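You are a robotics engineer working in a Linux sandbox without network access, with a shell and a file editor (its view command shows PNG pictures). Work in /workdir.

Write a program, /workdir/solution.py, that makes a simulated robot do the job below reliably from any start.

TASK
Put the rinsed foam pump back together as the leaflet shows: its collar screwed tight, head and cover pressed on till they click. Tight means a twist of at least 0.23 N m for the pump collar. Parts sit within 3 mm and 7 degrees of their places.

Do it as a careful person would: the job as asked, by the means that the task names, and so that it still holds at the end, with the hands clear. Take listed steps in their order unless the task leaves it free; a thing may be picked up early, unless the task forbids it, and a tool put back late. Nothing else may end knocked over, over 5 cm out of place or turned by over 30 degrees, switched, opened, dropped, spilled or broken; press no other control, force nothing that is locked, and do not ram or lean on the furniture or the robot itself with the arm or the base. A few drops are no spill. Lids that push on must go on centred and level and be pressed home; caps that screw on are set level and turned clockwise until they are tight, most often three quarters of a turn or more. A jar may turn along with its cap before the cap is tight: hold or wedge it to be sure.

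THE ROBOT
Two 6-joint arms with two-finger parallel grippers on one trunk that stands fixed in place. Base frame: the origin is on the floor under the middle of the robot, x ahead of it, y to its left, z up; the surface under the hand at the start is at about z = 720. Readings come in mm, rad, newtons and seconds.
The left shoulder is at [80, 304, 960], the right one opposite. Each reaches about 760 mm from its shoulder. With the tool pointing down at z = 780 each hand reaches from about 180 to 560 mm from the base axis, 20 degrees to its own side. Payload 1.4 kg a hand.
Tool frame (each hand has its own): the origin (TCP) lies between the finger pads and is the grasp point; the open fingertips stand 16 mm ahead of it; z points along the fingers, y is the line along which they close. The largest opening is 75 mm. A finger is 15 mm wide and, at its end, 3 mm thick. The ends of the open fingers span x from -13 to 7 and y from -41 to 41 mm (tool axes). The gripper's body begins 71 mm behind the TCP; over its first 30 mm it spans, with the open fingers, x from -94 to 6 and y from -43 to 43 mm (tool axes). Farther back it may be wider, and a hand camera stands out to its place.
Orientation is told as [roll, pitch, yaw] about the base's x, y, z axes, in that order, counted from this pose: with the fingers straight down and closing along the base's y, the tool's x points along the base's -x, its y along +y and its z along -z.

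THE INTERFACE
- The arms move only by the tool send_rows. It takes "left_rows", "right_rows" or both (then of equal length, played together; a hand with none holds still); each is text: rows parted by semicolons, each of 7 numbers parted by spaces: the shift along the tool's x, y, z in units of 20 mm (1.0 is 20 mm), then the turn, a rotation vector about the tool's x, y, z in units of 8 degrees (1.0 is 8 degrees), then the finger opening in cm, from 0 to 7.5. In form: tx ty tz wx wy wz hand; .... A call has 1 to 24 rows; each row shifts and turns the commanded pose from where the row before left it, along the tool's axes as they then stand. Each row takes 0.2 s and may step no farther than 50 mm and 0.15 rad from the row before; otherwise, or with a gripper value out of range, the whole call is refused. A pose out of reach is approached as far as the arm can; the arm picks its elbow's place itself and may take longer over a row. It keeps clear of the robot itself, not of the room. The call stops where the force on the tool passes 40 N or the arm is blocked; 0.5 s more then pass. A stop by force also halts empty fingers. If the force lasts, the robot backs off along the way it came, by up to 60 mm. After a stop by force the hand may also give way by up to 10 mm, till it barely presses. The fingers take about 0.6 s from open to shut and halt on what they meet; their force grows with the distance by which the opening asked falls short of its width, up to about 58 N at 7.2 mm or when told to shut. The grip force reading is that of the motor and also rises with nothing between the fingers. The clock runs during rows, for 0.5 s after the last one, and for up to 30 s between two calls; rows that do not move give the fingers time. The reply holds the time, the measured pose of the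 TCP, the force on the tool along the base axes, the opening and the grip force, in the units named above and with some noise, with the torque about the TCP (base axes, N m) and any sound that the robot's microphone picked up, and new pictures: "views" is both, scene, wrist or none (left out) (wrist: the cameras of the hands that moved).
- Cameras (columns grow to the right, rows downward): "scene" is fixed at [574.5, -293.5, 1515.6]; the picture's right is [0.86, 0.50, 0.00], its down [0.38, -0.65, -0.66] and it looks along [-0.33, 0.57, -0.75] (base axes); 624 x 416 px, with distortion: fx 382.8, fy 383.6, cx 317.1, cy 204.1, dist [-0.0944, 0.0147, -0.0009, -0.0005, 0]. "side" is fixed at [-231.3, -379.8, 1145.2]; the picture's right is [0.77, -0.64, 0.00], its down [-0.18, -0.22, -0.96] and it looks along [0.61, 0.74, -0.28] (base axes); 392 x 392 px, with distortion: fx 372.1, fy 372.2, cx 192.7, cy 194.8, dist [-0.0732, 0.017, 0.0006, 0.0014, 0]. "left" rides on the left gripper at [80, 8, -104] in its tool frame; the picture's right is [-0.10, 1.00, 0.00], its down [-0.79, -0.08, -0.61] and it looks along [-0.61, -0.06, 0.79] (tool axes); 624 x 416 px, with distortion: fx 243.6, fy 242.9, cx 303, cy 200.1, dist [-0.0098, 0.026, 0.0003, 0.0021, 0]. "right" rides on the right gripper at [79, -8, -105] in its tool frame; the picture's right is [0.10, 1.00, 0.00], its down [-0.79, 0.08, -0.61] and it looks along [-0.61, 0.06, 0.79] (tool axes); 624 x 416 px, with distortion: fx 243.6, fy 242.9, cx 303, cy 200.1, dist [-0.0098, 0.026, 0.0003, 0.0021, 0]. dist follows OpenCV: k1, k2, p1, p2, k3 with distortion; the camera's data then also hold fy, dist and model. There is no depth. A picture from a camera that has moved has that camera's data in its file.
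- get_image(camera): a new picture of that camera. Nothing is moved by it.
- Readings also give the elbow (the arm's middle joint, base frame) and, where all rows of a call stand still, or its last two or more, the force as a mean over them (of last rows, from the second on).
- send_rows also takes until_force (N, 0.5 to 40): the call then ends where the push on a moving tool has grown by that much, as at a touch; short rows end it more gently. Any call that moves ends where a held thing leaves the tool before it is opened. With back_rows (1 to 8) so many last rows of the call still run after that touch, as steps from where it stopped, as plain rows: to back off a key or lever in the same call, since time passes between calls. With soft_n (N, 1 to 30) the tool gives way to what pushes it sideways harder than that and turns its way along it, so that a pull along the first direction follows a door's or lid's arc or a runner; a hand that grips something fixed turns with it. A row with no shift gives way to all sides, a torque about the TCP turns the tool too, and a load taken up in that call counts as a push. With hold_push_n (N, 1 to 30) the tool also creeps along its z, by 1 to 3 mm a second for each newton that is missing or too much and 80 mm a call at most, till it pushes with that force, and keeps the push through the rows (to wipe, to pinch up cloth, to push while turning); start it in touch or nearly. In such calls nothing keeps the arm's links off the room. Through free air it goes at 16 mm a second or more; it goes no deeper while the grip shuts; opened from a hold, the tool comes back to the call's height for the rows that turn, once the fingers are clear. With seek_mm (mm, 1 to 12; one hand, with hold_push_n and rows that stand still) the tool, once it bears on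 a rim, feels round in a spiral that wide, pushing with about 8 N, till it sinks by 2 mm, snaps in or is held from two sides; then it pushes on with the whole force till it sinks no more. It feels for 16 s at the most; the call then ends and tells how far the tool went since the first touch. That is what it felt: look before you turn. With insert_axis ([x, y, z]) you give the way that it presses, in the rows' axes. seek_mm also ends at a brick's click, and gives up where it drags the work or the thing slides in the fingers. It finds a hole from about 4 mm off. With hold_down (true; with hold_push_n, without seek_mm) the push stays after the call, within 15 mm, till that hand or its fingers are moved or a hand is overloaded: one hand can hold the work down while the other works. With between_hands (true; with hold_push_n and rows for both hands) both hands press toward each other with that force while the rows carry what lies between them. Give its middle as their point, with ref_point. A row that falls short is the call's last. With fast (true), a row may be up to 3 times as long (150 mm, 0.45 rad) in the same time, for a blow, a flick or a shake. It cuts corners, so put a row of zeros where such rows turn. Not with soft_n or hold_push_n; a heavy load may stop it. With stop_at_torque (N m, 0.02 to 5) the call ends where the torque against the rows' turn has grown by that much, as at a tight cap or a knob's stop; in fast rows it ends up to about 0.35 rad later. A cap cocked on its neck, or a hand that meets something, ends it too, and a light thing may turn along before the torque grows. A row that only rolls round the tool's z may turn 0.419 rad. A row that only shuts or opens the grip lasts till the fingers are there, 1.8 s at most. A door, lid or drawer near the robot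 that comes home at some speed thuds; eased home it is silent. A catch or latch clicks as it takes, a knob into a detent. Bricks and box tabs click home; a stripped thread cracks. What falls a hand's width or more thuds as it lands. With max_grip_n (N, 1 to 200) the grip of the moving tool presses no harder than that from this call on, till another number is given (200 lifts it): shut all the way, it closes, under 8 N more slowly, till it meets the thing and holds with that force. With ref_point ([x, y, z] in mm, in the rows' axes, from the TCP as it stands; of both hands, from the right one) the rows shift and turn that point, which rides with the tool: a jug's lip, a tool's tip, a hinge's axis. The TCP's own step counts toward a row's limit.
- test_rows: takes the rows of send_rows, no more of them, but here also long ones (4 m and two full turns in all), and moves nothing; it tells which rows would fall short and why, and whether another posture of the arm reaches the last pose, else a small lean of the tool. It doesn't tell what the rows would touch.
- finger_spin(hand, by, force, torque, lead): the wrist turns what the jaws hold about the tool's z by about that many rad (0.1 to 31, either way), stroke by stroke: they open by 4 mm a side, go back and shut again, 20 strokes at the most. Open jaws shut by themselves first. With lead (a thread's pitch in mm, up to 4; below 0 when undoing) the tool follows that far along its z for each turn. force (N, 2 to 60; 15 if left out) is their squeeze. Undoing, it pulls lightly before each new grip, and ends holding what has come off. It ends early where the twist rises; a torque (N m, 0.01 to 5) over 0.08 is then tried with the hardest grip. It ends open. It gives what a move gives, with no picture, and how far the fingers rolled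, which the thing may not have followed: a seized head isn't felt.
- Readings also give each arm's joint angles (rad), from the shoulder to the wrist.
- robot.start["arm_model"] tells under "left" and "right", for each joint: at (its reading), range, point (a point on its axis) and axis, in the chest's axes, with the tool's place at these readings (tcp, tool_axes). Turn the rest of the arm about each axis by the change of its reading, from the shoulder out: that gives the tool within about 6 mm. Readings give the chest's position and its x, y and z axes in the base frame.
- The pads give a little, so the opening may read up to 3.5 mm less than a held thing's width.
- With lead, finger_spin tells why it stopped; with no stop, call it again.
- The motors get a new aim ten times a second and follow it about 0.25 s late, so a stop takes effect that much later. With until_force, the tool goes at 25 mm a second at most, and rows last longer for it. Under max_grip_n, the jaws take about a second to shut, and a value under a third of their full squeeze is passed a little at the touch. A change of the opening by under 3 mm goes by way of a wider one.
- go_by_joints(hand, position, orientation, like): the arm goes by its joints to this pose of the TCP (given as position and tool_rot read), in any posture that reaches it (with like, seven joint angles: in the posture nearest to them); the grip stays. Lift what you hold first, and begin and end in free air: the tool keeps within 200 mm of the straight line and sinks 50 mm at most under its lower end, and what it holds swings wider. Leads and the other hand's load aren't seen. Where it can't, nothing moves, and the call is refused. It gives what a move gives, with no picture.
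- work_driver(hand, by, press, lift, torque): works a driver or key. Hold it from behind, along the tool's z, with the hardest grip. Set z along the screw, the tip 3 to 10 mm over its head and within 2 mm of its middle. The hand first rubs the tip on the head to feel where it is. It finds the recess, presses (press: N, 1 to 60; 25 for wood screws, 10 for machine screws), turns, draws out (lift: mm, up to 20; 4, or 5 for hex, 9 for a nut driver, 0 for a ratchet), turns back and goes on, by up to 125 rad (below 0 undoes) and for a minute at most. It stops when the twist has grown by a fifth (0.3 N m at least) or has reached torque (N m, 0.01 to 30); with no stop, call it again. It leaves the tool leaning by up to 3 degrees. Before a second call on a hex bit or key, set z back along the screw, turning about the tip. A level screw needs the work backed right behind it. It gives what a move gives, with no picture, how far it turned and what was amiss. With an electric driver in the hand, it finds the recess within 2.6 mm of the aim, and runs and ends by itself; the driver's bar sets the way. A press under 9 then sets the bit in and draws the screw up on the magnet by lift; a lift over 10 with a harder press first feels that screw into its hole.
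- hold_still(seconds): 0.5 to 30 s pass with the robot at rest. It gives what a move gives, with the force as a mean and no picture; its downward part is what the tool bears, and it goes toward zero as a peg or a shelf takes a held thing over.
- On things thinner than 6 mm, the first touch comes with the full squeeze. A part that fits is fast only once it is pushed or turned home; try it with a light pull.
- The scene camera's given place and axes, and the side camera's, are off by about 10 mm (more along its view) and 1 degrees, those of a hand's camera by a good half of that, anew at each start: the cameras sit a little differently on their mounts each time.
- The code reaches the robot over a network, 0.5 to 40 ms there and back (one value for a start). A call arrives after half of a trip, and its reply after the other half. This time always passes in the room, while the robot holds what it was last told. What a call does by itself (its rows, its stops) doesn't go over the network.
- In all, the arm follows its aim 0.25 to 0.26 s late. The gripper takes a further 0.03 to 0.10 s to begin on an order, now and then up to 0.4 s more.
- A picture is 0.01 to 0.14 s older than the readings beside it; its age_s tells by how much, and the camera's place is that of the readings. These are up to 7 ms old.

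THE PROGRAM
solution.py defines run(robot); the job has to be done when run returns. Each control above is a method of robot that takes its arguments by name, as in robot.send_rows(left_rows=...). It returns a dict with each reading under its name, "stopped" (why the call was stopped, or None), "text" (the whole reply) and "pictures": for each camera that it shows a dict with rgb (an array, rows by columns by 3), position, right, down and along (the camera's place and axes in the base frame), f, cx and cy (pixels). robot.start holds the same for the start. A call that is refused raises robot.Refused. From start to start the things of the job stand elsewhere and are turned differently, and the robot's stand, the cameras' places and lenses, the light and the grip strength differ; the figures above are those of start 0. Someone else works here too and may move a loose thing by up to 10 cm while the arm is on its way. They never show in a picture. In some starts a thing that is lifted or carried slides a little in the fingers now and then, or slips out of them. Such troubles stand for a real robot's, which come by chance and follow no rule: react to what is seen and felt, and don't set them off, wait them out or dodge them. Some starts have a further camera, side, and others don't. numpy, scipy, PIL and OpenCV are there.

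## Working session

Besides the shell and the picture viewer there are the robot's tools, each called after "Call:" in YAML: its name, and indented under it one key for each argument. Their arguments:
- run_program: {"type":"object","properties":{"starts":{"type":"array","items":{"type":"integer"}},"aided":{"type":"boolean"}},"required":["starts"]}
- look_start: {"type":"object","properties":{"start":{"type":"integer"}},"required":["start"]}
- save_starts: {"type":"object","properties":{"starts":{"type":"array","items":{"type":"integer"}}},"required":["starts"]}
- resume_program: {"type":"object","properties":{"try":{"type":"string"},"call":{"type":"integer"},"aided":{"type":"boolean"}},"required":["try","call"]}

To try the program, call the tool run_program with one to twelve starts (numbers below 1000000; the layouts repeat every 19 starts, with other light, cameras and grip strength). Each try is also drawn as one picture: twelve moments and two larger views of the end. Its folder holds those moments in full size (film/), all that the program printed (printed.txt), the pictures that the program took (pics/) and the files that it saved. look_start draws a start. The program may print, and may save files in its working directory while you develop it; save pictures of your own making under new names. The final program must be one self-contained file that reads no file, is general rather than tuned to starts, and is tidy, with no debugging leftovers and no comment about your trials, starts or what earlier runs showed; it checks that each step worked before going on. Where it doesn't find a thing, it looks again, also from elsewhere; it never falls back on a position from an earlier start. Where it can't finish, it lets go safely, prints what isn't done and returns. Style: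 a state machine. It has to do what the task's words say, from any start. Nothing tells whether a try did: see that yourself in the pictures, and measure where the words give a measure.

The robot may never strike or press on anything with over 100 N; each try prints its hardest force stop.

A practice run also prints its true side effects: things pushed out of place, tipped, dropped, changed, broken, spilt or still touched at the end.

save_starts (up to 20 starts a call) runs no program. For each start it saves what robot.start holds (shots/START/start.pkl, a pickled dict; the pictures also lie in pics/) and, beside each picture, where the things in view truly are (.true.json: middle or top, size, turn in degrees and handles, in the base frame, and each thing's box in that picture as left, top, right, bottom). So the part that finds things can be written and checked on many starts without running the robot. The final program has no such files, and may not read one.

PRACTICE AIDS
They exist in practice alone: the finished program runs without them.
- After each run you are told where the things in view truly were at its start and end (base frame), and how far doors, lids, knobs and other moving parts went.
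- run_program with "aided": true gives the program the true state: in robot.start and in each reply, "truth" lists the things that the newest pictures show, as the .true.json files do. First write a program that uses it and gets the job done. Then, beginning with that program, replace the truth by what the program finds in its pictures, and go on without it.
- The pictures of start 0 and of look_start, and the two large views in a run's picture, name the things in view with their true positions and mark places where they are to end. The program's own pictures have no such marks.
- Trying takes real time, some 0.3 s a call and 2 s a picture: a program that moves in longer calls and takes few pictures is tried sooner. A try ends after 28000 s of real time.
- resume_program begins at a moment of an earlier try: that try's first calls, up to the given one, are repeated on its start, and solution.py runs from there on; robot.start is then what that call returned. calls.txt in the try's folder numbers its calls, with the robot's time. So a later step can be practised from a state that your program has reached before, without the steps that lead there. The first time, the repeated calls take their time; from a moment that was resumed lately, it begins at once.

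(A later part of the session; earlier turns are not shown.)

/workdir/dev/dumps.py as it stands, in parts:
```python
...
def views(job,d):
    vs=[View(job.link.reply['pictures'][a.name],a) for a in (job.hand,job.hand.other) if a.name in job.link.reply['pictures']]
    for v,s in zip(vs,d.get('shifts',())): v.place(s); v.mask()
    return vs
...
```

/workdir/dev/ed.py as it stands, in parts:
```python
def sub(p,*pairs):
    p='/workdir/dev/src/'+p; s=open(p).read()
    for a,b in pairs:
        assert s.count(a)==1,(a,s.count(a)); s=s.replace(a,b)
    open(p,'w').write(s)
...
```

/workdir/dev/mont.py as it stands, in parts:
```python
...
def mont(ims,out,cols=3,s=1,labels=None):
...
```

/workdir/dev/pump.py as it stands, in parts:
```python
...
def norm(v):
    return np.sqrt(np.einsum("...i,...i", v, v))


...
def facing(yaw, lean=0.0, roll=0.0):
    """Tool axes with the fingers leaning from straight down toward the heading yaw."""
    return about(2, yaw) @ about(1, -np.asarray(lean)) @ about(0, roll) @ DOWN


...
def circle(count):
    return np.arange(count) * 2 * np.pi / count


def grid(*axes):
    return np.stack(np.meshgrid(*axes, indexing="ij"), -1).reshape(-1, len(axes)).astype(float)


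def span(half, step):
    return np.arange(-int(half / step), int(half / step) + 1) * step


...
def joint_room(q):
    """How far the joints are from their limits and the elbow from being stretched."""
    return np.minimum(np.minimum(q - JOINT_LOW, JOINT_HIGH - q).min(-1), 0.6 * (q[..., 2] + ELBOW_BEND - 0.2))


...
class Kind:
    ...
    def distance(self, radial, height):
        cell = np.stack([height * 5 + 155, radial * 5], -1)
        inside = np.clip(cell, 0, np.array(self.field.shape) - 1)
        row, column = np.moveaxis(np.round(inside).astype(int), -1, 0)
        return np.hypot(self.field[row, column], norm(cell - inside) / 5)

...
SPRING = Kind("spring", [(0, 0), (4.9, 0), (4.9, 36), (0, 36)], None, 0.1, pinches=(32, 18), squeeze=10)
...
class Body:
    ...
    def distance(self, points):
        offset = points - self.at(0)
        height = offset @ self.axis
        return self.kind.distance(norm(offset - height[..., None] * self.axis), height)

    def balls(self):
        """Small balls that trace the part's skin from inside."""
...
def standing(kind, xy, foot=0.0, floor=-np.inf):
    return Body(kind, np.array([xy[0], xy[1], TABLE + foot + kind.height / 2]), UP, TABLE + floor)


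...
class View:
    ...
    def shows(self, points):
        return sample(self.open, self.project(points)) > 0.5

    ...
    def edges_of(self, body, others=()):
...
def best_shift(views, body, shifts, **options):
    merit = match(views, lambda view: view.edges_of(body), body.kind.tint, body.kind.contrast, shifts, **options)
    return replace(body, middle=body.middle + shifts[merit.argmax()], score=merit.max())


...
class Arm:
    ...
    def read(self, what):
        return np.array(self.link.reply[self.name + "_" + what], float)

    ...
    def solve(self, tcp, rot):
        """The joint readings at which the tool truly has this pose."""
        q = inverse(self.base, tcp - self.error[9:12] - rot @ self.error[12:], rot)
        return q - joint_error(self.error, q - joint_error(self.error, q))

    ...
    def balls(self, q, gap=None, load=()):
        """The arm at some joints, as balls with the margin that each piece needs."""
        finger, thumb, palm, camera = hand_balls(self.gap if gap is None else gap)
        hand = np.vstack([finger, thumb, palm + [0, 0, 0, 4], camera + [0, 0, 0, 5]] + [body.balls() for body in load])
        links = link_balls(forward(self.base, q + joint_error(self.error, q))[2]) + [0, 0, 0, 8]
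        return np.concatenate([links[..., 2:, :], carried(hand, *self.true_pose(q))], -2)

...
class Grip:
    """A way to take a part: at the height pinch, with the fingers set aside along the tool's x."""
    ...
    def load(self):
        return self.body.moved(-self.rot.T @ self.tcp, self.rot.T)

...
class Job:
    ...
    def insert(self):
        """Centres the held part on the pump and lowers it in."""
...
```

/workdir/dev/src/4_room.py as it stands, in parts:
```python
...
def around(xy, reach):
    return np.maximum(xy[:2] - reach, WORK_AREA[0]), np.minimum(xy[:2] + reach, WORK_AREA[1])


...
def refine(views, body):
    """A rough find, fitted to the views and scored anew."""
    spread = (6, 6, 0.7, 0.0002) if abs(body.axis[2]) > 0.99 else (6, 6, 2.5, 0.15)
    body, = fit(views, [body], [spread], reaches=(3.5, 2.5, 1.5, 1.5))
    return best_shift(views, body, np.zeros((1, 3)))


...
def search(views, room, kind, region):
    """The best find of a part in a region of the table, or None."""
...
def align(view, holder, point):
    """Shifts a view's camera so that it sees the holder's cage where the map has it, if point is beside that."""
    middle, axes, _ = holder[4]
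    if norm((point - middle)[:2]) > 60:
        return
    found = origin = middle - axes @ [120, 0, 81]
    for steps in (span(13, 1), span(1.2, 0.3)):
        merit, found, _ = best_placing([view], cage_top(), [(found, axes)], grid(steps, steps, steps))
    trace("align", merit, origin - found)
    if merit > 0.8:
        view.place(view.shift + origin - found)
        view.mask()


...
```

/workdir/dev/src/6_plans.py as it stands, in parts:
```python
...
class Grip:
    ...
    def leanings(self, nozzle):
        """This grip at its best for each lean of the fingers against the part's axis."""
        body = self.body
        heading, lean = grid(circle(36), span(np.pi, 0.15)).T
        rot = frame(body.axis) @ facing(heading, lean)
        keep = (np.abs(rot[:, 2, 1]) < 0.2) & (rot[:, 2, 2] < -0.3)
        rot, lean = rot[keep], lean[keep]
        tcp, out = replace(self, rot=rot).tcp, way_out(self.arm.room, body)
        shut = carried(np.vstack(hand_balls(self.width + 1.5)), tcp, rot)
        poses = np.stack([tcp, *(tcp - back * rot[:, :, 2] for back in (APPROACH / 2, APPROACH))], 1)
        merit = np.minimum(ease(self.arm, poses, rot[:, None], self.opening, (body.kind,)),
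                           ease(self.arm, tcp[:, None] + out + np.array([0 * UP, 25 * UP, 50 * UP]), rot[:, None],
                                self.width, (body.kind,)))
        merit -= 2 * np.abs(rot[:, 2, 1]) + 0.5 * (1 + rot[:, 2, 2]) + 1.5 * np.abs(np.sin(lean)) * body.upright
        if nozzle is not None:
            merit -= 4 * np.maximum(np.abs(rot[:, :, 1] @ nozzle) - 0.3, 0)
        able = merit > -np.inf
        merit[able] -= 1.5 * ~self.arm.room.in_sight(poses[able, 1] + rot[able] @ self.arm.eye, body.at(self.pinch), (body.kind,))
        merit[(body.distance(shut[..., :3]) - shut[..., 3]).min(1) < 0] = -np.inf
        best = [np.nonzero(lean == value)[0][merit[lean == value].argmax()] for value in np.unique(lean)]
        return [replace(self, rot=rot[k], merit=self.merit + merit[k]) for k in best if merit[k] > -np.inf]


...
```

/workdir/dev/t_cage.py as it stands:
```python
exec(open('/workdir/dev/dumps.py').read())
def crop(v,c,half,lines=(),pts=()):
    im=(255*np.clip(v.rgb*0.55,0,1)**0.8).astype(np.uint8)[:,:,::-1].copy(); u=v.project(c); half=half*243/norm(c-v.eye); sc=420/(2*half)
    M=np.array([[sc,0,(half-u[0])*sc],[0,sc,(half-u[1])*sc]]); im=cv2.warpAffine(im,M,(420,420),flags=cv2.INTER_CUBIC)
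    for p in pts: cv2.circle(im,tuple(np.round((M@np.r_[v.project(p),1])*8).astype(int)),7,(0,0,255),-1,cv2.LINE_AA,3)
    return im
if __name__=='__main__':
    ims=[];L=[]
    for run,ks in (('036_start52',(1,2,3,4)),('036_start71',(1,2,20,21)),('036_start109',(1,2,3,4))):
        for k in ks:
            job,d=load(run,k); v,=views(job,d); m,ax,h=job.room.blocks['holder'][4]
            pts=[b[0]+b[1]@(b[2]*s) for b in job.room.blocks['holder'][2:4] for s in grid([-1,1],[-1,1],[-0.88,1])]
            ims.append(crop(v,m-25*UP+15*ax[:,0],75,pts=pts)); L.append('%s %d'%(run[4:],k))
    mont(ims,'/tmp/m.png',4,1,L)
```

Call:
run_program:
  starts: [14,33,52,71,90,109]
  aided: true

```text
start 14: the program ran to its end; ended at 497 s after 213 calls; force stops 0; side effects: none; picture: runs/037_start14/film.png
truly, at the start (base frame, mm): pump bottle middle [332.0, 207.0, 779.0], turned -36.0 degrees; pump barrel middle [392.0, 420.0, 731.0], turned -89.0 degrees; pump spring middle [521.0, 381.0, 743.0], turned -160.0 degrees; valve pin middle [364.0, 362.0, 748.0], turned -78.0 degrees; pump piston middle [450.0, 470.0, 743.0], turned -111.0 degrees; foam mesh middle [508.0, 246.0, 730.0], turned -42.0 degrees; pump collar middle [280.0, 29.0, 735.0], turned -148.0 degrees; pump head middle [394.0, 284.0, 734.0], turned -85.0 degrees; pump cover middle [419.0, 74.0, 747.0], turned -50.0 degrees; filter housing middle [355.0, -145.0, 785.0], turned -90.0 degrees; parts holder middle [408.0, 371.0, 762.0], turned -78.0 degrees; filter housing middle [443.0, -145.0, 785.0], turned -90.0 degrees; drip grid middle [277.0, -200.0, 733.0], turned -90.0 degrees; sediment cartridge middle [355.0, -240.0, 777.0], turned -90.0 degrees; filter housing middle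 [531.0, -145.0, 785.0], turned -90.0 degrees; carbon cartridge middle [443.0, -240.0, 777.0], turned -90.0 degrees
truly, at the end (base frame, mm): pump bottle middle [332.0, 207.0, 779.0], turned -36.0 degrees; pump barrel middle [392.0, 420.0, 731.0], turned -89.0 degrees; pump spring middle [521.0, 381.0, 743.0], turned -160.0 degrees; valve pin middle [364.0, 362.0, 748.0], turned -78.0 degrees; pump piston middle [450.0, 470.0, 743.0], turned -111.0 degrees; foam mesh middle [508.0, 246.0, 730.0], turned -42.0 degrees; pump collar middle [280.0, 29.0, 735.0], turned -148.0 degrees; pump head middle [394.0, 284.0, 734.0], turned -85.0 degrees; pump cover middle [419.0, 74.0, 747.0], turned -50.0 degrees; sediment cartridge middle [355.0, -240.0, 777.0], turned -90.0 degrees; seal ring middle [295.0, -352.0, 734.0], turned -90.0 degrees; filter housing middle [355.0, -145.0, 785.0], turned -90.0 degrees; drip grid middle [277.0, -200.0, 733.0], turned -90.0 degrees; seal ring middle [295.0, -440.0, 734.0], turned -90.0 degrees; carbon cartridge middle [443.0, -240.0, 777.0], turned -90.0 degrees; seal rest middle [295.0, -440.0, 726.0], turned -90.0 degrees
setback: the spring cannot be gripped where it seems to be
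setback: the spring cannot be gripped where it seems to be
setback: the spring cannot be gripped where it seems to be
Not done: the spring is not fitted; the pin is not fitted; the piston is not fitted; the c
END calls 213 pics 61 real 759 cpu 153 setbacks 6 MB 367

start 33: the program ran to its end; ended at 592 s after 266 calls; force stops 0; side effects: none; picture: runs/037_start33/film.png
truly, at the start (base frame, mm): pump bottle middle [332.0, 207.0, 779.0], turned -36.0 degrees; pump barrel middle [392.0, 420.0, 731.0], turned -89.0 degrees; pump spring middle [521.0, 381.0, 743.0], turned -160.0 degrees; valve pin middle [364.0, 362.0, 748.0], turned -78.0 degrees; pump piston middle [450.0, 470.0, 743.0], turned -111.0 degrees; foam mesh middle [508.0, 246.0, 730.0], turned -42.0 degrees; pump collar middle [280.0, 29.0, 735.0], turned -148.0 degrees; pump head middle [394.0, 284.0, 734.0], turned -85.0 degrees; pump cover middle [419.0, 74.0, 747.0], turned -50.0 degrees; filter housing middle [355.0, -145.0, 785.0], turned -90.0 degrees; filter housing middle [443.0, -145.0, 785.0], turned -90.0 degrees; drip grid middle [277.0, -200.0, 733.0], turned -90.0 degrees; parts holder middle [408.0, 371.0, 762.0], turned -78.0 degrees; sediment cartridge middle [355.0, -240.0, 777.0], turned -90.0 degrees; filter housing middle [531.0, -145.0, 785.0], turned -90.0 degrees; carbon cartridge middle [443.0, -240.0, 777.0], turned -90.0 degrees
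truly, at the end (base frame, mm): pump bottle middle [332.0, 207.0, 779.0], turned -36.0 degrees; pump barrel middle [392.0, 420.0, 731.0], turned -89.0 degrees; pump spring middle [521.0, 381.0, 743.0], turned -160.0 degrees; valve pin middle [364.0, 362.0, 748.0], turned -78.0 degrees; pump piston middle [450.0, 470.0, 743.0], turned -111.0 degrees; foam mesh middle [508.0, 246.0, 730.0], turned -42.0 degrees; pump collar middle [280.0, 29.0, 735.0], turned -148.0 degrees; pump head middle [394.0, 284.0, 734.0], turned -85.0 degrees; pump cover middle [419.0, 74.0, 747.0], turned -50.0 degrees; sediment cartridge middle [355.0, -240.0, 777.0], turned -90.0 degrees; seal ring middle [295.0, -352.0, 734.0], turned -90.0 degrees; filter housing middle [355.0, -145.0, 785.0], turned -90.0 degrees; drip grid middle [277.0, -200.0, 733.0], turned -90.0 degrees; seal ring middle [295.0, -440.0, 734.0], turned -90.0 degrees; carbon cartridge middle [443.0, -240.0, 777.0], turned -90.0 degrees; seal rest middle [295.0, -440.0, 726.0], turned -90.0 degrees
setback: the spring cannot be gripped where it seems to be
setback: the spring cannot be gripped where it seems to be
setback: the spring cannot be gripped where it seems to be
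Not done: the spring is not fitted; the pin is not fitted; the piston is not fitted; the c
END calls 266 pics 73 real 850 cpu 164 setbacks 6 MB 383

start 52: the program ran to its end; ended at 387 s after 176 calls; force stops 0; side effects: none; picture: runs/037_start52/film.png
truly, at the start (base frame, mm): pump bottle middle [332.0, 207.0, 779.0], turned -36.0 degrees; pump barrel middle [392.0, 420.0, 731.0], turned -89.0 degrees; pump spring middle [521.0, 381.0, 743.0], turned -160.0 degrees; valve pin middle [364.0, 362.0, 748.0], turned -78.0 degrees; pump piston middle [450.0, 470.0, 743.0], turned -111.0 degrees; foam mesh middle [508.0, 246.0, 730.0], turned -42.0 degrees; pump collar middle [280.0, 29.0, 735.0], turned -148.0 degrees; pump head middle [394.0, 284.0, 734.0], turned -85.0 degrees; pump cover middle [419.0, 74.0, 747.0], turned -50.0 degrees; filter housing middle [355.0, -145.0, 785.0], turned -90.0 degrees; filter housing middle [443.0, -145.0, 785.0], turned -90.0 degrees; parts holder middle [408.0, 371.0, 762.0], turned -78.0 degrees; drip grid middle [277.0, -200.0, 733.0], turned -90.0 degrees; sediment cartridge middle [355.0, -240.0, 777.0], turned -90.0 degrees; filter housing middle [531.0, -145.0, 785.0], turned -90.0 degrees; carbon cartridge middle [443.0, -240.0, 777.0], turned -90.0 degrees
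truly, at the end (base frame, mm): pump bottle middle [332.0, 207.0, 779.0], turned -36.0 degrees; pump barrel middle [392.0, 420.0, 731.0], turned -89.0 degrees; pump spring middle [521.0, 381.0, 743.0], turned -160.0 degrees; valve pin middle [364.0, 362.0, 748.0], turned -78.0 degrees; pump piston middle [450.0, 470.0, 743.0], turned -111.0 degrees; foam mesh middle [508.0, 246.0, 730.0], turned -42.0 degrees; pump collar middle [280.0, 29.0, 735.0], turned -148.0 degrees; pump head middle [394.0, 284.0, 734.0], turned -85.0 degrees; pump cover middle [419.0, 74.0, 747.0], turned -50.0 degrees; sediment cartridge middle [355.0, -240.0, 777.0], turned -90.0 degrees; seal ring middle [295.0, -352.0, 734.0], turned -90.0 degrees; filter housing middle [355.0, -145.0, 785.0], turned -90.0 degrees; drip grid middle [277.0, -200.0, 733.0], turned -90.0 degrees; seal ring middle [295.0, -440.0, 734.0], turned -90.0 degrees; carbon cartridge middle [443.0, -240.0, 777.0], turned -90.0 degrees; seal rest middle [295.0, -440.0, 726.0], turned -90.0 degrees
setback: the spring cannot be gripped where it seems to be
setback: the spring cannot be gripped where it seems to be
setback: the spring cannot be gripped where it seems to be
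Not done: the spring is not fitted; the pin is not fitted; the piston is not fitted; the c
END calls 176 pics 54 real 595 cpu 121 setbacks 6 MB 339

start 71: the program ran to its end; ended at 172 s after 76 calls; force stops 0; side effects: pump spring is still touched; picture: runs/037_start71/film.png
truly, at the start (base frame, mm): pump bottle middle [332.0, 207.0, 779.0], turned -36.0 degrees; pump barrel middle [392.0, 420.0, 731.0], turned -89.0 degrees; pump spring middle [521.0, 381.0, 743.0], turned -160.0 degrees; valve pin middle [364.0, 362.0, 748.0], turned -78.0 degrees; pump piston middle [450.0, 470.0, 743.0], turned -111.0 degrees; foam mesh middle [508.0, 246.0, 730.0], turned -42.0 degrees; pump collar middle [280.0, 29.0, 735.0], turned -148.0 degrees; pump head middle [394.0, 284.0, 734.0], turned -85.0 degrees; pump cover middle [419.0, 74.0, 747.0], turned -50.0 degrees; filter housing middle [355.0, -145.0, 785.0], turned -90.0 degrees; parts holder middle [408.0, 371.0, 762.0], turned -78.0 degrees; filter housing middle [443.0, -145.0, 785.0], turned -90.0 degrees; drip grid middle [277.0, -200.0, 733.0], turned -90.0 degrees; sediment cartridge middle [355.0, -240.0, 777.0], turned -90.0 degrees; filter housing middle [531.0, -145.0, 785.0], turned -90.0 degrees; carbon cartridge middle [443.0, -240.0, 777.0], turned -90.0 degrees
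truly, at the end (base frame, mm): pump bottle middle [332.0, 207.0, 779.0], turned -36.0 degrees; pump barrel middle [392.0, 420.0, 731.0], turned -89.0 degrees; pump spring middle [516.0, 381.0, 789.0], turned -159.0 degrees; valve pin middle [359.0, 361.0, 748.0], turned -79.0 degrees; pump piston middle [450.0, 470.0, 743.0], turned -111.0 degrees; foam mesh middle [508.0, 246.0, 730.0], turned -42.0 degrees; pump collar middle [280.0, 29.0, 735.0], turned -148.0 degrees; pump head middle [394.0, 284.0, 734.0], turned -85.0 degrees; pump cover middle [419.0, 74.0, 747.0], turned -50.0 degrees; parts holder middle [404.0, 370.0, 762.0], turned -79.0 degrees; leaflet middle [689.0, 220.0, 853.0], turned -90.0 degrees; sediment cartridge middle [355.0, -240.0, 777.0], turned -90.0 degrees; seal ring middle [295.0, -352.0, 734.0], turned -90.0 degrees; filter housing middle [355.0, -145.0, 785.0], turned -90.0 degrees; drip grid middle [277.0, -200.0, 733.0], turned -90.0 degrees; seal ring middle [295.0, -440.0, 734.0], turned -90.0 degrees
setback: the spring is not where it seemed to be
END calls 76 pics 26 real 317 cpu 57 setbacks 1 MB 314

start 90: the program ran to its end; ended at 576 s after 251 calls; force stops 0; side effects: none; picture: runs/037_start90/film.png
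truly, at the start (base frame, mm): pump bottle middle [332.0, 207.0, 779.0], turned -36.0 degrees; pump barrel middle [392.0, 420.0, 731.0], turned -89.0 degrees; pump spring middle [521.0, 381.0, 743.0], turned -160.0 degrees; valve pin middle [364.0, 362.0, 748.0], turned -78.0 degrees; pump piston middle [450.0, 470.0, 743.0], turned -111.0 degrees; foam mesh middle [508.0, 246.0, 730.0], turned -42.0 degrees; pump collar middle [280.0, 29.0, 735.0], turned -148.0 degrees; pump head middle [394.0, 284.0, 734.0], turned -85.0 degrees; pump cover middle [419.0, 74.0, 747.0], turned -50.0 degrees; filter housing middle [355.0, -145.0, 785.0], turned -90.0 degrees; parts holder middle [408.0, 371.0, 762.0], turned -78.0 degrees; filter housing middle [443.0, -145.0, 785.0], turned -90.0 degrees; drip grid middle [277.0, -200.0, 733.0], turned -90.0 degrees; sediment cartridge middle [355.0, -240.0, 777.0], turned -90.0 degrees; filter housing middle [531.0, -145.0, 785.0], turned -90.0 degrees; carbon cartridge middle [443.0, -240.0, 777.0], turned -90.0 degrees
truly, at the end (base frame, mm): pump bottle middle [332.0, 207.0, 779.0], turned -36.0 degrees; pump barrel middle [392.0, 420.0, 731.0], turned -89.0 degrees; pump spring middle [521.0, 381.0, 743.0], turned -160.0 degrees; valve pin middle [364.0, 362.0, 748.0], turned -78.0 degrees; pump piston middle [450.0, 470.0, 743.0], turned -111.0 degrees; foam mesh middle [508.0, 246.0, 730.0], turned -42.0 degrees; pump collar middle [280.0, 29.0, 735.0], turned -148.0 degrees; pump head middle [394.0, 284.0, 734.0], turned -85.0 degrees; pump cover middle [419.0, 74.0, 747.0], turned -50.0 degrees; sediment cartridge middle [355.0, -240.0, 777.0], turned -90.0 degrees; seal ring middle [295.0, -352.0, 734.0], turned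 -90.0 degrees; filter housing middle [355.0, -145.0, 785.0], turned -90.0 degrees; drip grid middle [277.0, -200.0, 733.0], turned -90.0 degrees; seal ring middle [295.0, -440.0, 734.0], turned -90.0 degrees; carbon cartridge middle [443.0, -240.0, 777.0], turned -90.0 degrees; seal rest middle [295.0, -440.0, 726.0], turned -90.0 degrees
setback: the spring cannot be gripped where it seems to be
setback: the spring cannot be gripped where it seems to be
setback: the spring cannot be gripped where it seems to be
Not done: the spring is not fitted; the pin is not fitted; the piston is not fitted; the c
END calls 251 pics 72 real 840 cpu 165 setbacks 6 MB 358

start 109: the program ran to its end; ended at 132 s after 59 calls; force stops 0; side effects: pump spring is still touched; picture: runs/037_start109/film.png
truly, at the start (base frame, mm): pump bottle middle [332.0, 207.0, 779.0], turned -36.0 degrees; pump barrel middle [392.0, 420.0, 731.0], turned -89.0 degrees; pump spring middle [521.0, 381.0, 743.0], turned -160.0 degrees; valve pin middle [364.0, 362.0, 748.0], turned -78.0 degrees; pump piston middle [450.0, 470.0, 743.0], turned -111.0 degrees; foam mesh middle [508.0, 246.0, 730.0], turned -42.0 degrees; pump collar middle [280.0, 29.0, 735.0], turned -148.0 degrees; pump head middle [394.0, 284.0, 734.0], turned -85.0 degrees; pump cover middle [419.0, 74.0, 747.0], turned -50.0 degrees; filter housing middle [355.0, -145.0, 785.0], turned -90.0 degrees; parts holder middle [408.0, 371.0, 762.0], turned -78.0 degrees; filter housing middle [443.0, -145.0, 785.0], turned -90.0 degrees; drip grid middle [277.0, -200.0, 733.0], turned -90.0 degrees; sediment cartridge middle [355.0, -240.0, 777.0], turned -90.0 degrees; filter housing middle [531.0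, -145.0, 785.0], turned -90.0 degrees; carbon cartridge middle [443.0, -240.0, 777.0], turned -90.0 degrees
truly, at the end (base frame, mm): pump bottle middle [332.0, 207.0, 779.0], turned -36.0 degrees; pump barrel middle [392.0, 420.0, 731.0], turned -89.0 degrees; pump spring middle [516.0, 381.0, 787.0], turned -160.0 degrees; valve pin middle [360.0, 361.0, 748.0], turned -79.0 degrees; pump piston middle [450.0, 470.0, 743.0], turned -111.0 degrees; foam mesh middle [508.0, 246.0, 730.0], turned -42.0 degrees; pump collar middle [280.0, 29.0, 735.0], turned -148.0 degrees; pump head middle [394.0, 284.0, 734.0], turned -85.0 degrees; pump cover middle [419.0, 74.0, 747.0], turned -50.0 degrees; parts holder middle [404.0, 370.0, 762.0], turned -79.0 degrees; leaflet middle [689.0, 220.0, 853.0], turned -90.0 degrees; sediment cartridge middle [355.0, -240.0, 777.0], turned -90.0 degrees; seal ring middle [295.0, -352.0, 734.0], turned -90.0 degrees; filter housing middle [355.0, -145.0, 785.0], turned -90.0 degrees; drip grid middle [277.0, -200.0, 733.0], turned -90.0 degrees; seal ring middle [295.0, -440.0, 734.0], turned -90.0 degrees
END calls 59 pics 21 real 260 cpu 52 setbacks 0 MB 311
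```

```bash
cd /workdir/runs; for s in 14 33 52 90; do echo == $s; grep -v "hunt" 037_start$s/log.txt | cut -c1-130 | head -24; done; for s in 71 109; do echo == $s; cat 037_start$s/log.txt | cut -c1-150; done
```

```text
== 14
SURVEY bottle call0 real1 sim0
  align 1.33 [ 1.  -1.9 -3.7]
  align 1.39 [ 0.6 -2.9 -5.2]
  002 study(2) [531.  376.1 738. ] s0.61 tilt0 T[10.  -4.9 -5. ] 0
FETCH spring call44 real250 sim104
setback: the spring cannot be gripped where it seems to be
RECOVER spring call44 real255 sim104
  align 1.26 [-3.4  5.1  0.4]
  align 1.15 [-0.3  6.3 -7. ]
  align 1.34 [ 1.6 -1.8 -3.6]
  align 1.53 [-1.3 -4.  -4.7]
  007 study(2) [527.4 377.2 737.9] s0.53 tilt0 T[ 6.4 -3.8 -5.1] 0
  align 1.37 [ 0.   1.2 -4.6]
  align 1.53 [-0.7 -4.  -4.7]
  009 study(2) [529.1 375.4 742.6] s0.67 tilt0 T[ 8.1 -5.6 -0.4] 0
FETCH spring call69 real325 sim164
setback: the spring cannot be gripped where it seems to be
RECOVER spring call69 real327 sim164
  align 1.28 [-1.6  2.9 -0.4]
  align 1.1 [ -2.  -14.2  -1.7]
  align 1.36 [ 1.7  0.7 -4. ]
  align 1.5 [-1.3 -3.6 -4.6]
  014 study(2) None
  align 1.07 [-2.  3. -9.]
== 33
SURVEY bottle call0 real1 sim0
  align 1.39 [ 2.   0.7 -5.7]
  align 1.52 [-1.3 -1.6 -6.9]
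  002 study(2) [530.  375.1 743. ] s0.57 tilt0 T[ 9.  -5.9 -0. ] 0
FETCH spring call44 real240 sim103
setback: the spring cannot be gripped where it seems to be
RECOVER spring call44 real243 sim103
  align 1.5 [ 1.3 -2.3 -6.6]
  align 1.27 [ 0.   0.3 -5.3]
  007 study(2) None
  align 0.7 [ 10.2   9.6 -13.6]
  align 1.35 [ 0.9 -1.1 -4.6]
  align 1.08 [  3.4 -11.8  -1.3]
  011 study(2) [533.4 369.9 743.1] s0.54 tilt0 T[ 12.4 -11.1   0.1] 0
  align 1.37 [ 1.   1.4 -4.7]
  align 1.5 [-1.4 -1.8 -6.8]
  013 study(2) [530.4 374.4 743.1] s0.57 tilt0 T[ 9.4 -6.6  0.1] 0
FETCH spring call89 real355 sim198
setback: the spring cannot be gripped where it seems to be
RECOVER spring call89 real358 sim198
  align 1.52 [ 1.3 -2.2 -6.6]
  017 study(2) None
  align 1.33 [ 0.4  0.4 -4.7]
  align 1.48 [-0.3 -2.  -6.4]
== 52
SURVEY bottle call0 real1 sim0
  align 1.4 [ 0.7 -2.2 -6.4]
  align 1.39 [ 1.  -1.2 -6.7]
  002 study(2) [529.4 372.6 743.1] s0.79 tilt0 T[ 8.4 -8.4  0.1] 0
FETCH spring call42 real227 sim98
setback: the spring cannot be gripped where it seems to be
RECOVER spring call42 real233 sim98
  align 1.53 [ 0.  -3.2 -8.6]
  align 1.4 [ 1.  -0.7 -6. ]
  align 1.51 [-1. -2. -8.]
  006 study(2) [530.  372.8 743. ] s0.60 tilt0 T[ 9.  -8.2 -0. ] 0
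  align 1.39 [ 0.3 -0.8 -6.3]
  align 1.53 [-1.  -2.  -8.3]
  008 study(2) [529.5 373.  743.1] s0.74 tilt0 T[ 8.5 -8.   0.1] 0
FETCH spring call66 real288 sim148
setback: the spring cannot be gripped where it seems to be
RECOVER spring call66 real291 sim148
  align 1.53 [ 0.  -2.9 -8.6]
  align 1.34 [-2.  -3.9 -4.7]
  align 1.39 [ 0.7  1.1 -7.4]
  align 1.53 [-1.3 -2.3 -8.3]
  013 study(2) [529.3 372.7 742.8] s0.72 tilt0 T[ 8.3 -8.3 -0.2] 0
  align 1.39 [ 0.  -1.1 -6.3]
  align 1.53 [-1.  -2.3 -8.3]
== 90
SURVEY bottle call0 real1 sim0
  align 1.38 [ 2.7 -0.1 -7.3]
  align 1.53 [-2.3 -3.3 -8.6]
  002 study(2) [529.  374.5 743. ] s0.79 tilt0 T[ 8.  -6.5 -0. ] 0
FETCH spring call43 real235 sim102
setback: the spring cannot be gripped where it seems to be
RECOVER spring call43 real239 sim102
  align 1.51 [ 0.7 -3.4 -9.1]
  align 1.42 [ -4.3 -12.6  -2.7]
  align 1.4 [ 3.3  0.3 -7.3]
  align 1.52 [-2.7 -3.4 -9.1]
  007 study(2) [525.2 385.2 743.1] s0.60 tilt0 T[4.2 4.2 0.1] 0
  align 1.4 [-0.3  3.2 -8.3]
  align 1.53 [-2.7 -4.4 -9.4]
  009 study(2) [528.3 376.5 742.7] s0.73 tilt0 T[ 7.3 -4.5 -0.3] 0
FETCH spring call69 real311 sim159
setback: the spring cannot be gripped where it seems to be
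RECOVER spring call69 real314 sim159
  align 1.5 [ 0.7 -3.7 -9.4]
  013 study(2) None
  016 study(2) None
  align 1.33 [ 1.  -5.7 -9.7]
  align 1.35 [ 2.   1.8 -7.7]
  align 1.52 [-3.7 -3.7 -9.4]
== 71
SURVEY bottle call0 real1 sim0
  align 1.37 [ 0.6 -5.8  0.4]
  align 1.51 [ 0.3 -4.7 -1. ]
  002 study(2) None
setback: the spring is not where it seemed to be
RECOVER spring call43 real234 sim102
  003 hunt spring at [550. 360.] [530.6 374.8 743. ] s0.67 tilt0 T[ 9.6 -6.2 -0. ] 0 T [521. 381. 743.]
  align 1.39 [ 0.3 -4.7  0. ]
  align 1.52 [ 0.  -4.7 -1. ]
  005 study(2) [529.4 373.6 737.8] s0.57 tilt0 T[ 8.4 -7.4 -5.2] 0
  align 0.4 [-11.   -3.3  12.3]
  align 1.52 [ 0. -5. -1.]
  007 study(2) [529.5 374.5 743.3] s0.61 tilt0 T[ 8.5 -6.5  0.3] 0
FETCH spring call65 real289 sim150
  grip l pinch32 play22 aside0 lean0.00 m-1.8 
  align 1.47 [ 0.  -3.  -1.4]
  align 1.4 [ 1. -3. -1.]
  gap 8.4 10.0
  010_seen_spring l d[ 8.  -6.3  0. ] s0.00 tilt1 T[ 19.8 -10.7   2. ] 1
END calls 76 pics 26 real 317 cpu 57 setbacks 1 MB 314
== 109
SURVEY bottle call0 real1 sim0
  align 1.27 [ 2.3  0.7 -3. ]
  align 1.51 [-0.7 -4.  -1.4]
  002 study(2) [527.6 375.4 743. ] s0.61 tilt0 T[ 6.6 -5.6 -0. ] 0
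FETCH spring call46 real231 sim108
  grip l pinch32 play22 aside-3 lean0.00 m-2.4 
  align 1.47 [-2.4 -2.6 -1.2]
  align 1.44 [-2.  -2.7 -1.7]
  gap 8.4 10.0
  005_seen_spring l d[ 2.3 -6.  -0. ] s0.00 tilt0 T[13.8 -9.2  3.2] 1
END calls 59 pics 21 real 260 cpu 52 setbacks 0 MB 311
```

```bash
cd /workdir/dev; cat > /tmp/t.py <<'EOF'
import os; os.environ['OMP_NUM_THREADS']=os.environ['OPENBLAS_NUM_THREADS']='1'
import sys; sys.path.insert(0,'/workdir/dev')
from t_cage import *; import re
for run,xyz in (('037_start52',[529.4,372.6,743.1]),('037_start90',[529.,374.5,743.]),('037_start33',[530.,375.1,743.]),('037_start71',[529.5,374.5,743.3]),('037_start109',[527.6,375.4,743.])):
    job,d=load(run,2); H=job.room.blocks['holder']; m,ax,h=H[4]; o=m-ax@[120,0,81]
    b=standing(SPRING,xyz,5); job.room.parts[SPRING]=b; arm=job.arms[0]
    yaw=np.arctan2(ax[1,0],ax[0,0]); print(run,(b.middle-o)@ax,'yaw %.2f'%yaw,'origin',o, 'wall',job.room.blocks['wall'][0][0][1]-job.room.blocks['wall'][0][2][1])
    for aside in (0,-3):
      for dy,lean in ((0,0),(-0.1,0),(0.1,0),(0,.15),(0,-.15)):
        g=Grip(arm,b,32,22,aside,facing(yaw+dy,lean)); out=[]
        for back in (0,22,45):
            q=arm.solve(g.tcp-back*g.rot[:,2],g.rot); balls=arm.balls(q[None],g.opening)[0]
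            dd={n:(job.room.distance(balls[:,:3],[k for k in list(job.room.blocks)+list(SEAT)+['table'] if k!=n])-balls[:,3]).min() for n in ('holder','leaflet')}
            out.append('jr%.2f h%.1f l%.1f'%(joint_room(q),dd['holder'],dd['leaflet']))
        print('   a%d dy%.1f lean%.2f'%(aside,dy,lean),' | '.join(out))
EOF
python3 /tmp/t.py
```

```text
037_start52 [157.1 -13.1  23. ] yaw 0.18 origin [372.6 356.8 720. ] wall 537.0
   a0 dy0.0 lean0.00 jr0.13 h1.5 l7.7 | jr0.10 h1.5 l17.7 | jr0.06 h1.5 l28.1
   a0 dy-0.1 lean0.00 jr0.13 h3.3 l7.0 | jr0.10 h3.3 l17.0 | jr0.06 h3.3 l27.4
   a0 dy0.1 lean0.00 jr0.13 h-0.9 l8.8 | jr0.11 h-0.4 l18.8 | jr0.07 h-0.3 l29.2
   a0 dy0.0 lean0.15 jr0.40 h-4.8 l37.7 | jr0.41 h-4.5 l38.0 | jr0.41 h-4.7 l38.0
   a0 dy0.0 lean-0.15 jr-0.12 h-7.4 l-0.6 | jr-0.12 h-6.0 l9.9 | jr-0.14 h-4.1 l21.3
   a-3 dy0.0 lean0.00 jr0.09 h4.5 l5.1 | jr0.06 h4.5 l15.1 | jr0.01 h4.5 l25.5
   a-3 dy-0.1 lean0.00 jr0.09 h6.3 l4.4 | jr0.06 h6.3 l14.3 | jr0.01 h6.3 l24.8
   a-3 dy0.1 lean0.00 jr0.10 h2.1 l6.2 | jr0.07 h2.5 l16.2 | jr0.02 h2.6 l26.7
   a-3 dy0.0 lean0.15 jr0.39 h-1.8 l35.3 | jr0.39 h-1.5 l38.0 | jr0.39 h-2.5 l38.0
   a-3 dy0.0 lean-0.15 jr-0.12 h-7.4 l-0.8 | jr-0.12 h-6.6 l9.5 | jr-0.14 h-4.3 l20.9
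037_start90 [157.4 -11.8  23. ] yaw 0.18 origin [372.  358.6 720. ] wall 539.0
   a0 dy0.0 lean0.00 jr0.11 h1.8 l4.0 | jr0.09 h1.8 l14.0 | jr0.05 h1.8 l24.4
   a0 dy-0.1 lean0.00 jr0.11 h3.6 l3.4 | jr0.09 h3.6 l13.4 | jr0.05 h3.6 l23.9
   a0 dy0.1 lean0.00 jr0.12 h-0.6 l5.0 | jr0.10 h-0.1 l15.0 | jr0.06 h-0.0 l25.4
   a0 dy0.0 lean0.15 jr0.39 h-4.5 l34.1 | jr0.40 h-4.1 l38.0 | jr0.40 h-4.3 l38.0
   a0 dy0.0 lean-0.15 jr-0.13 h-7.5 l-3.5 | jr-0.13 h-5.7 l6.7 | jr-0.15 h-4.4 l18.0
   a-3 dy0.0 lean0.00 jr0.08 h4.8 l1.4 | jr0.05 h4.8 l11.4 | jr-0.00 h4.8 l21.8
   a-3 dy-0.1 lean0.00 jr0.08 h6.6 l0.8 | jr0.05 h6.6 l10.8 | jr0.00 h6.6 l21.2
   a-3 dy0.1 lean0.00 jr0.08 h2.4 l2.4 | jr0.05 h2.9 l12.4 | jr0.00 h3.0 l22.8
   a-3 dy0.0 lean0.15 jr0.38 h-1.5 l31.7 | jr0.38 h-1.2 l38.0 | jr0.38 h-2.2 l38.0
   a-3 dy0.0 lean-0.15 jr-0.13 h-6.9 l-3.8 | jr-0.13 h-6.3 l6.4 | jr-0.15 h-4.0 l17.6
037_start33 [157.2 -11.8  23. ] yaw 0.18 origin [373.3 358.  720. ] wall 539.0
   a0 dy0.0 lean0.00 jr0.12 h1.6 l7.7 | jr0.09 h1.6 l17.7 | jr0.05 h1.6 l28.1
   a0 dy-0.1 lean0.00 jr0.12 h3.5 l7.1 | jr0.09 h3.5 l17.1 | jr0.05 h3.5 l27.5
   a0 dy0.1 lean0.00 jr0.12 h-0.8 l8.7 | jr0.10 h-0.3 l18.7 | jr0.05 h-0.2 l29.1
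   a0 dy0.0 lean0.15 jr0.40 h-4.7 l37.7 | jr0.40 h-4.3 l38.0 | jr0.40 h-4.5 l38.0
   a0 dy0.0 lean-0.15 jr-0.12 h-7.1 l0.2 | jr-0.12 h-6.2 l10.7 | jr-0.14 h-3.8 l22.1
   a-3 dy0.0 lean0.00 jr0.08 h4.6 l5.1 | jr0.05 h4.6 l15.1 | jr-0.02 h4.6 l25.5
   a-3 dy-0.1 lean0.00 jr0.08 h6.4 l4.4 | jr0.05 h6.4 l14.4 | jr-0.01 h6.4 l24.9
   a-3 dy0.1 lean0.00 jr0.08 h2.2 l6.2 | jr0.05 h2.7 l16.1 | jr-0.01 h2.8 l26.6
   a-3 dy0.0 lean0.15 jr0.38 h-1.7 l35.3 | jr0.39 h-1.4 l38.0 | jr0.39 h-2.4 l38.0
   a-3 dy0.0 lean-0.15 jr-0.12 h-6.6 l-0.0 | jr-0.12 h-6.8 l10.4 | jr-0.14 h-4.6 l21.7
037_start71 [157.4 -10.1  23. ] yaw 0.17 origin [372.6 358.2 720. ] wall 539.0
   a0 dy0.0 lean0.00 jr0.15 h1.8 l12.0 | jr0.12 h1.8 l21.9 | jr0.08 h1.8 l32.4
   a0 dy-0.1 lean0.00 jr0.15 h3.7 l11.3 | jr0.12 h3.7 l21.3 | jr0.08 h3.7 l31.7
   a0 dy0.1 lean0.00 jr0.15 h-0.6 l13.0 | jr0.13 h-0.1 l23.0 | jr0.08 h0.0 l33.4
   a0 dy0.0 lean0.15 jr0.42 h-4.5 l38.0 | jr0.42 h-4.1 l38.0 | jr0.42 h-4.3 l38.0
   a0 dy0.0 lean-0.15 jr-0.11 h-7.2 l2.9 | jr-0.11 h-6.0 l13.4 | jr-0.13 h-4.0 l24.9
   a-3 dy0.0 lean0.00 jr0.11 h4.8 l9.3 | jr0.08 h4.8 l19.3 | jr0.03 h4.8 l29.7
   a-3 dy-0.1 lean0.00 jr0.11 h5.8 l8.6 | jr0.09 h5.8 l18.6 | jr0.03 h5.8 l29.1
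   a-3 dy0.1 lean0.00 jr0.12 h2.4 l10.4 | jr0.09 h2.9 l20.4 | jr0.04 h3.0 l30.8
   a-3 dy0.0 lean0.15 jr0.40 h-1.5 l38.0 | jr0.40 h-1.1 l38.0 | jr0.40 h-2.2 l38.0
   a-3 dy0.0 lean-0.15 jr-0.11 h-7.0 l2.7 | jr-0.11 h-6.7 l13.1 | jr-0.13 h-4.4 l24.5
037_start109 [155.5 -11.4  23. ] yaw 0.18 origin [372.5 359.5 720. ] wall 539.0
   a0 dy0.0 lean0.00 jr0.16 h-0.1 l7.7 | jr0.14 h-0.1 l17.7 | jr0.10 h-0.1 l28.2
   a0 dy-0.1 lean0.00 jr0.16 h1.8 l7.1 | jr0.14 h1.8 l17.1 | jr0.10 h1.8 l27.6
   a0 dy0.1 lean0.00 jr0.16 h-2.5 l8.7 | jr0.14 h-2.0 l18.7 | jr0.11 h-1.9 l29.1
   a0 dy0.0 lean0.15 jr0.42 h-6.4 l37.4 | jr0.42 h-6.0 l38.0 | jr0.42 h-3.6 l38.0
   a0 dy0.0 lean-0.15 jr-0.12 h-7.4 l-2.9 | jr-0.12 h-5.6 l7.5 | jr-0.14 h-4.5 l19.0
   a-3 dy0.0 lean0.00 jr0.13 h2.9 l5.1 | jr0.10 h2.9 l15.1 | jr0.06 h2.9 l25.5
   a-3 dy-0.1 lean0.00 jr0.13 h4.7 l4.5 | jr0.11 h4.7 l14.5 | jr0.06 h4.7 l24.9
   a-3 dy0.1 lean0.00 jr0.13 h0.5 l6.2 | jr0.11 h1.0 l16.1 | jr0.07 h1.1 l26.6
   a-3 dy0.0 lean0.15 jr0.40 h-3.4 l35.1 | jr0.41 h-3.1 l38.0 | jr0.41 h-3.3 l38.0
   a-3 dy0.0 lean-0.15 jr-0.12 h-6.9 l-3.2 | jr-0.12 h-6.3 l7.2 | jr-0.14 h-3.8 l18.6
```

```bash
cd /workdir/dev; cat > /tmp/e.py <<'EOF'
from ed import *
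sub('4_room.py',('merit > 0.8:','merit > 1.2:'))
sub('6_plans.py',('grid(circle(36), span(np.pi, 0.15)).T','grid(circle(36), np.r_[span(np.pi, 0.15), -0.07, 0.07]).T'))
EOF
PYTHONPATH=. python3 /tmp/e.py; sh build.sh
cat > t_spr.py <<'EOF'
import os; os.environ['OMP_NUM_THREADS']=os.environ['OPENBLAS_NUM_THREADS']='1'
from t_cage import *; import re
def pairs(pat):
    for lg in sorted(glob.glob('/workdir/runs/%s/log.txt'%pat)):
        run=lg.split('/')[3]
        for m in re.finditer(r'(\d+) study\(2\)',open(lg).read()): yield run,int(m[1])
if __name__=='__main__':
  ims=[];L=[]
  for run,k in pairs('037_*'):
    (j1,d1),(job,d)=load(run,k-1),load(run,k); vs=views(j1,d1)+views(job,d); H=job.room.blocks['holder']; m,ax,h=H[4]; o=m-ax@[120,0,81]
    P=o+ax@[157,-12,23]
    near=all(v.shows(P) and norm(v.eye-P)<270 for v in vs)
    if not near: continue
    for v in vs: align(v,H,P)
    b=search(vs,job.room,SPRING,around(P,58))
    tr=refine(vs,standing(SPRING,P,5))
    bad=b is None or norm((b.middle-P)[:2])>2.5
    print(run[4:],k,b and '%s z%.1f s%.2f'%((b.middle-o)@ax,b.axis[2],b.score),'| truth',(tr.middle-o)@ax,'%.2f'%tr.score,['%.2f'%best_shift([v],tr,np.zeros((1,3))).score for v in vs],'BAD'*bool(bad))
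    if bad:
        for v in vs: ims.append(cv2.resize(crop(v,P,45,pts=v.edges_of(tr)[0][::2]),(300,300),interpolation=cv2.INTER_AREA)); L.append('%s %d'%(run[9:],k))
  mont(ims[:24],'/tmp/m.png',6,1,L)
EOF
python3 t_spr.py
```

```text
start109 2 [155.5 -11.4  23. ] z1.0 s0.61 | truth [155.5 -11.4  23. ] 0.61 ['0.57', '0.52'] 
start14 2 [158.1  -8.8  18. ] z1.0 s0.61 | truth [157.  -10.1  22.9] 0.29 ['0.59', '-0.07'] BAD
start14 7 [156.5 -12.2  23.3] z1.0 s0.53 | truth [156.4 -12.5  23.4] 0.53 ['0.60', '0.34'] 
start14 9 [156.5  -8.3  22.6] z1.0 s0.67 | truth [156.3 -11.3  23.6] 0.64 ['0.62', '0.51'] BAD
start14 14 None | truth [157.3 -12.1  23.2] 0.44 ['0.49', '0.29'] BAD
start14 19 None | truth [156.2 -13.1  23. ] 0.50 ['0.59', '0.29'] BAD
start14 22 [156.5 -10.2  23.3] z1.0 s0.54 | truth [156.5 -10.8  23. ] 0.53 ['0.63', '0.32'] 
start14 24 [156.9 -10.6  22.8] z1.0 s0.62 | truth [156.9 -10.6  22.8] 0.62 ['0.67', '0.43'] 
start14 29 None | truth [155.7 -11.   23. ] 0.47 ['0.61', '0.21'] BAD
start14 31 [157.   -8.9  22.9] z1.0 s0.61 | truth [157.  -10.7  22.5] 0.59 ['0.53', '0.51'] BAD
start14 36 [156.2  -8.8  22.9] z1.0 s0.56 | truth [156.3 -11.6  23.3] 0.55 ['0.62', '0.35'] BAD
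start14 38 [157.   -9.8  23. ] z1.0 s0.60 | truth [157.   -9.8  23. ] 0.60 ['0.61', '0.45'] 
start14 43 [156.1 -11.4  22.7] z1.0 s0.51 | truth [157.9 -10.1  22.9] 0.43 ['0.54', '0.22'] 
start14 45 [157.7  -9.   23. ] z1.0 s0.63 | truth [157.7  -9.2  23.1] 0.63 ['0.56', '0.56'] BAD
start33 2 [157.2 -11.8  23. ] z1.0 s0.57 | truth [157.3 -12.3  22.7] 0.67 ['0.62', '0.56'] 
start33 11 [158.3  -3.8  23.1] z1.0 s0.55 | truth [158.4 -10.7  23.1] 0.50 ['0.00', '0.50'] BAD
start33 13 [157.5 -12.6  23.1] z1.0 s0.57 | truth [157.6 -12.6  23.1] 0.70 ['0.68', '0.57'] 
start33 20 [157.1 -13.8  23.1] z1.0 s0.72 | truth [157.8 -12.7  22.9] 0.76 ['0.70', '0.64'] 
start33 22 [157.4 -12.5  22.9] z1.0 s0.73 | truth [157.3 -11.8  23.1] 0.72 ['0.69', '0.59'] 
start33 29 [157.  -13.   22.8] z1.0 s0.71 | truth [157.  -13.   22.8] 0.71 ['0.67', '0.59'] 
start33 31 [157.2 -12.1  22.8] z1.0 s0.75 | truth [157.2 -12.1  22.8] 0.75 ['0.72', '0.60'] 
start33 36 [157.3 -12.6  22.5] z1.0 s0.72 | truth [157.3 -12.6  22.5] 0.72 ['0.71', '0.56'] 
start33 38 [157.3 -12.   23. ] z1.0 s0.74 | truth [157.3 -12.   23. ] 0.74 ['0.72', '0.59'] 
start33 55 [157.5 -12.9  22.7] z1.0 s0.73 | truth [157.5 -12.9  22.8] 0.73 ['0.69', '0.60'] 
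start33 57 [157.1 -12.6  22.6] z1.0 s0.75 | truth [157.1 -12.6  22.6] 0.75 ['0.72', '0.61'] 
start52 2 [157.1 -13.1  23.1] z1.0 s0.79 | truth [157.2 -12.9  23.1] 0.79 ['0.69', '0.70'] 
start52 6 [157.8 -13.   23. ] z1.0 s0.60 | truth [157.7 -12.8  23. ] 0.73 ['0.70', '0.60'] 
start52 8 [157.3 -12.7  23.1] z1.0 s0.74 | truth [157.3 -12.7  23.1] 0.74 ['0.71', '0.60'] 
start52 13 [157.  -13.   22.8] z1.0 s0.72 | truth [157.  -12.9  22.8] 0.72 ['0.70', '0.58'] 
start52 15 [157.1 -12.9  22.9] z1.0 s0.72 | truth [157.1 -12.9  22.9] 0.72 ['0.70', '0.57'] 
start52 20 [156.9 -12.6  23. ] z1.0 s0.73 | truth [157.4 -11.8  22.8] 0.71 ['0.72', '0.53'] 
start52 22 [157.7 -12.3  22.9] z1.0 s0.75 | truth [157.7 -12.2  22.9] 0.75 ['0.70', '0.63'] 
start52 27 [157.1 -11.9  23.1] z1.0 s0.74 | truth [157.1 -11.7  23.1] 0.74 ['0.71', '0.59'] 
start52 29 [157.5 -13.   23.1] z1.0 s0.70 | truth [157.5 -12.8  23.1] 0.71 ['0.71', '0.54'] 
start52 36 [157.6 -12.4  22.9] z1.0 s0.75 | truth [157.6 -12.4  22.9] 0.75 ['0.72', '0.61'] 
start52 38 [157.1 -12.5  23.2] z1.0 s0.75 | truth [157.1 -12.5  23.2] 0.75 ['0.72', '0.61'] 
start71 2 [156.8 -10.1  23. ] z1.0 s0.62 | truth [156.8 -10.2  23. ] 0.61 ['0.63', '0.45'] 
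start71 5 None | truth [157.2 -11.   23.1] 0.57 ['0.65', '0.36'] BAD
start71 7 [156.7 -10.6  23.2] z1.0 s0.64 | truth [157.5 -10.1  23.3] 0.60 ['0.65', '0.41'] 
start90 2 [157.4 -11.8  23. ] z1.0 s0.79 | truth [157.4 -11.8  23. ] 0.79 ['0.71', '0.69'] 
start90 7 [157.5 -10.8  22.9] z1.0 s0.61 | truth [157.8 -12.3  23.1] 0.69 ['0.66', '0.56'] 
start90 9 [157.1  -9.7  22.7] z1.0 s0.73 | truth [157.1  -9.8  22.8] 0.73 ['0.65', '0.64'] 
start90 16 None | truth [157. -12.  23.] 0.00 ['0.00', '0.00'] BAD
start90 20 [157.4 -12.   23.3] z1.0 s0.75 | truth [157.4 -12.1  23.3] 0.75 ['0.71', '0.62'] 
start90 22 [157.5 -11.8  22.8] z1.0 s0.75 | truth [157.5 -11.8  22.8] 0.75 ['0.72', '0.61'] 
start90 30 [157.7 -12.8  22.8] z1.0 s0.73 | truth [157.6 -12.4  22.9] 0.73 ['0.69', '0.61'] 
start90 32 [157.2 -11.4  23. ] z1.0 s0.78 | truth [157.2 -11.4  23. ] 0.78 ['0.70', '0.67'] 
start90 41 [158.  -10.9  23. ] z1.0 s0.66 | truth [157.7 -11.4  23.3] 0.55 ['0.66', '0.31'] 
start90 43 [157.5 -11.9  23. ] z1.0 s0.73 | truth [157.5 -11.9  23. ] 0.73 ['0.71', '0.58'] 
start90 54 [157.4 -12.   23.5] z1.0 s0.70 | truth [157.4 -11.9  23.5] 0.70 ['0.71', '0.53'] 
start90 56 [157.3 -11.3  23.3] z1.0 s0.76 | truth [157.3 -11.3  23.3] 0.76 ['0.70', '0.65'] 
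```

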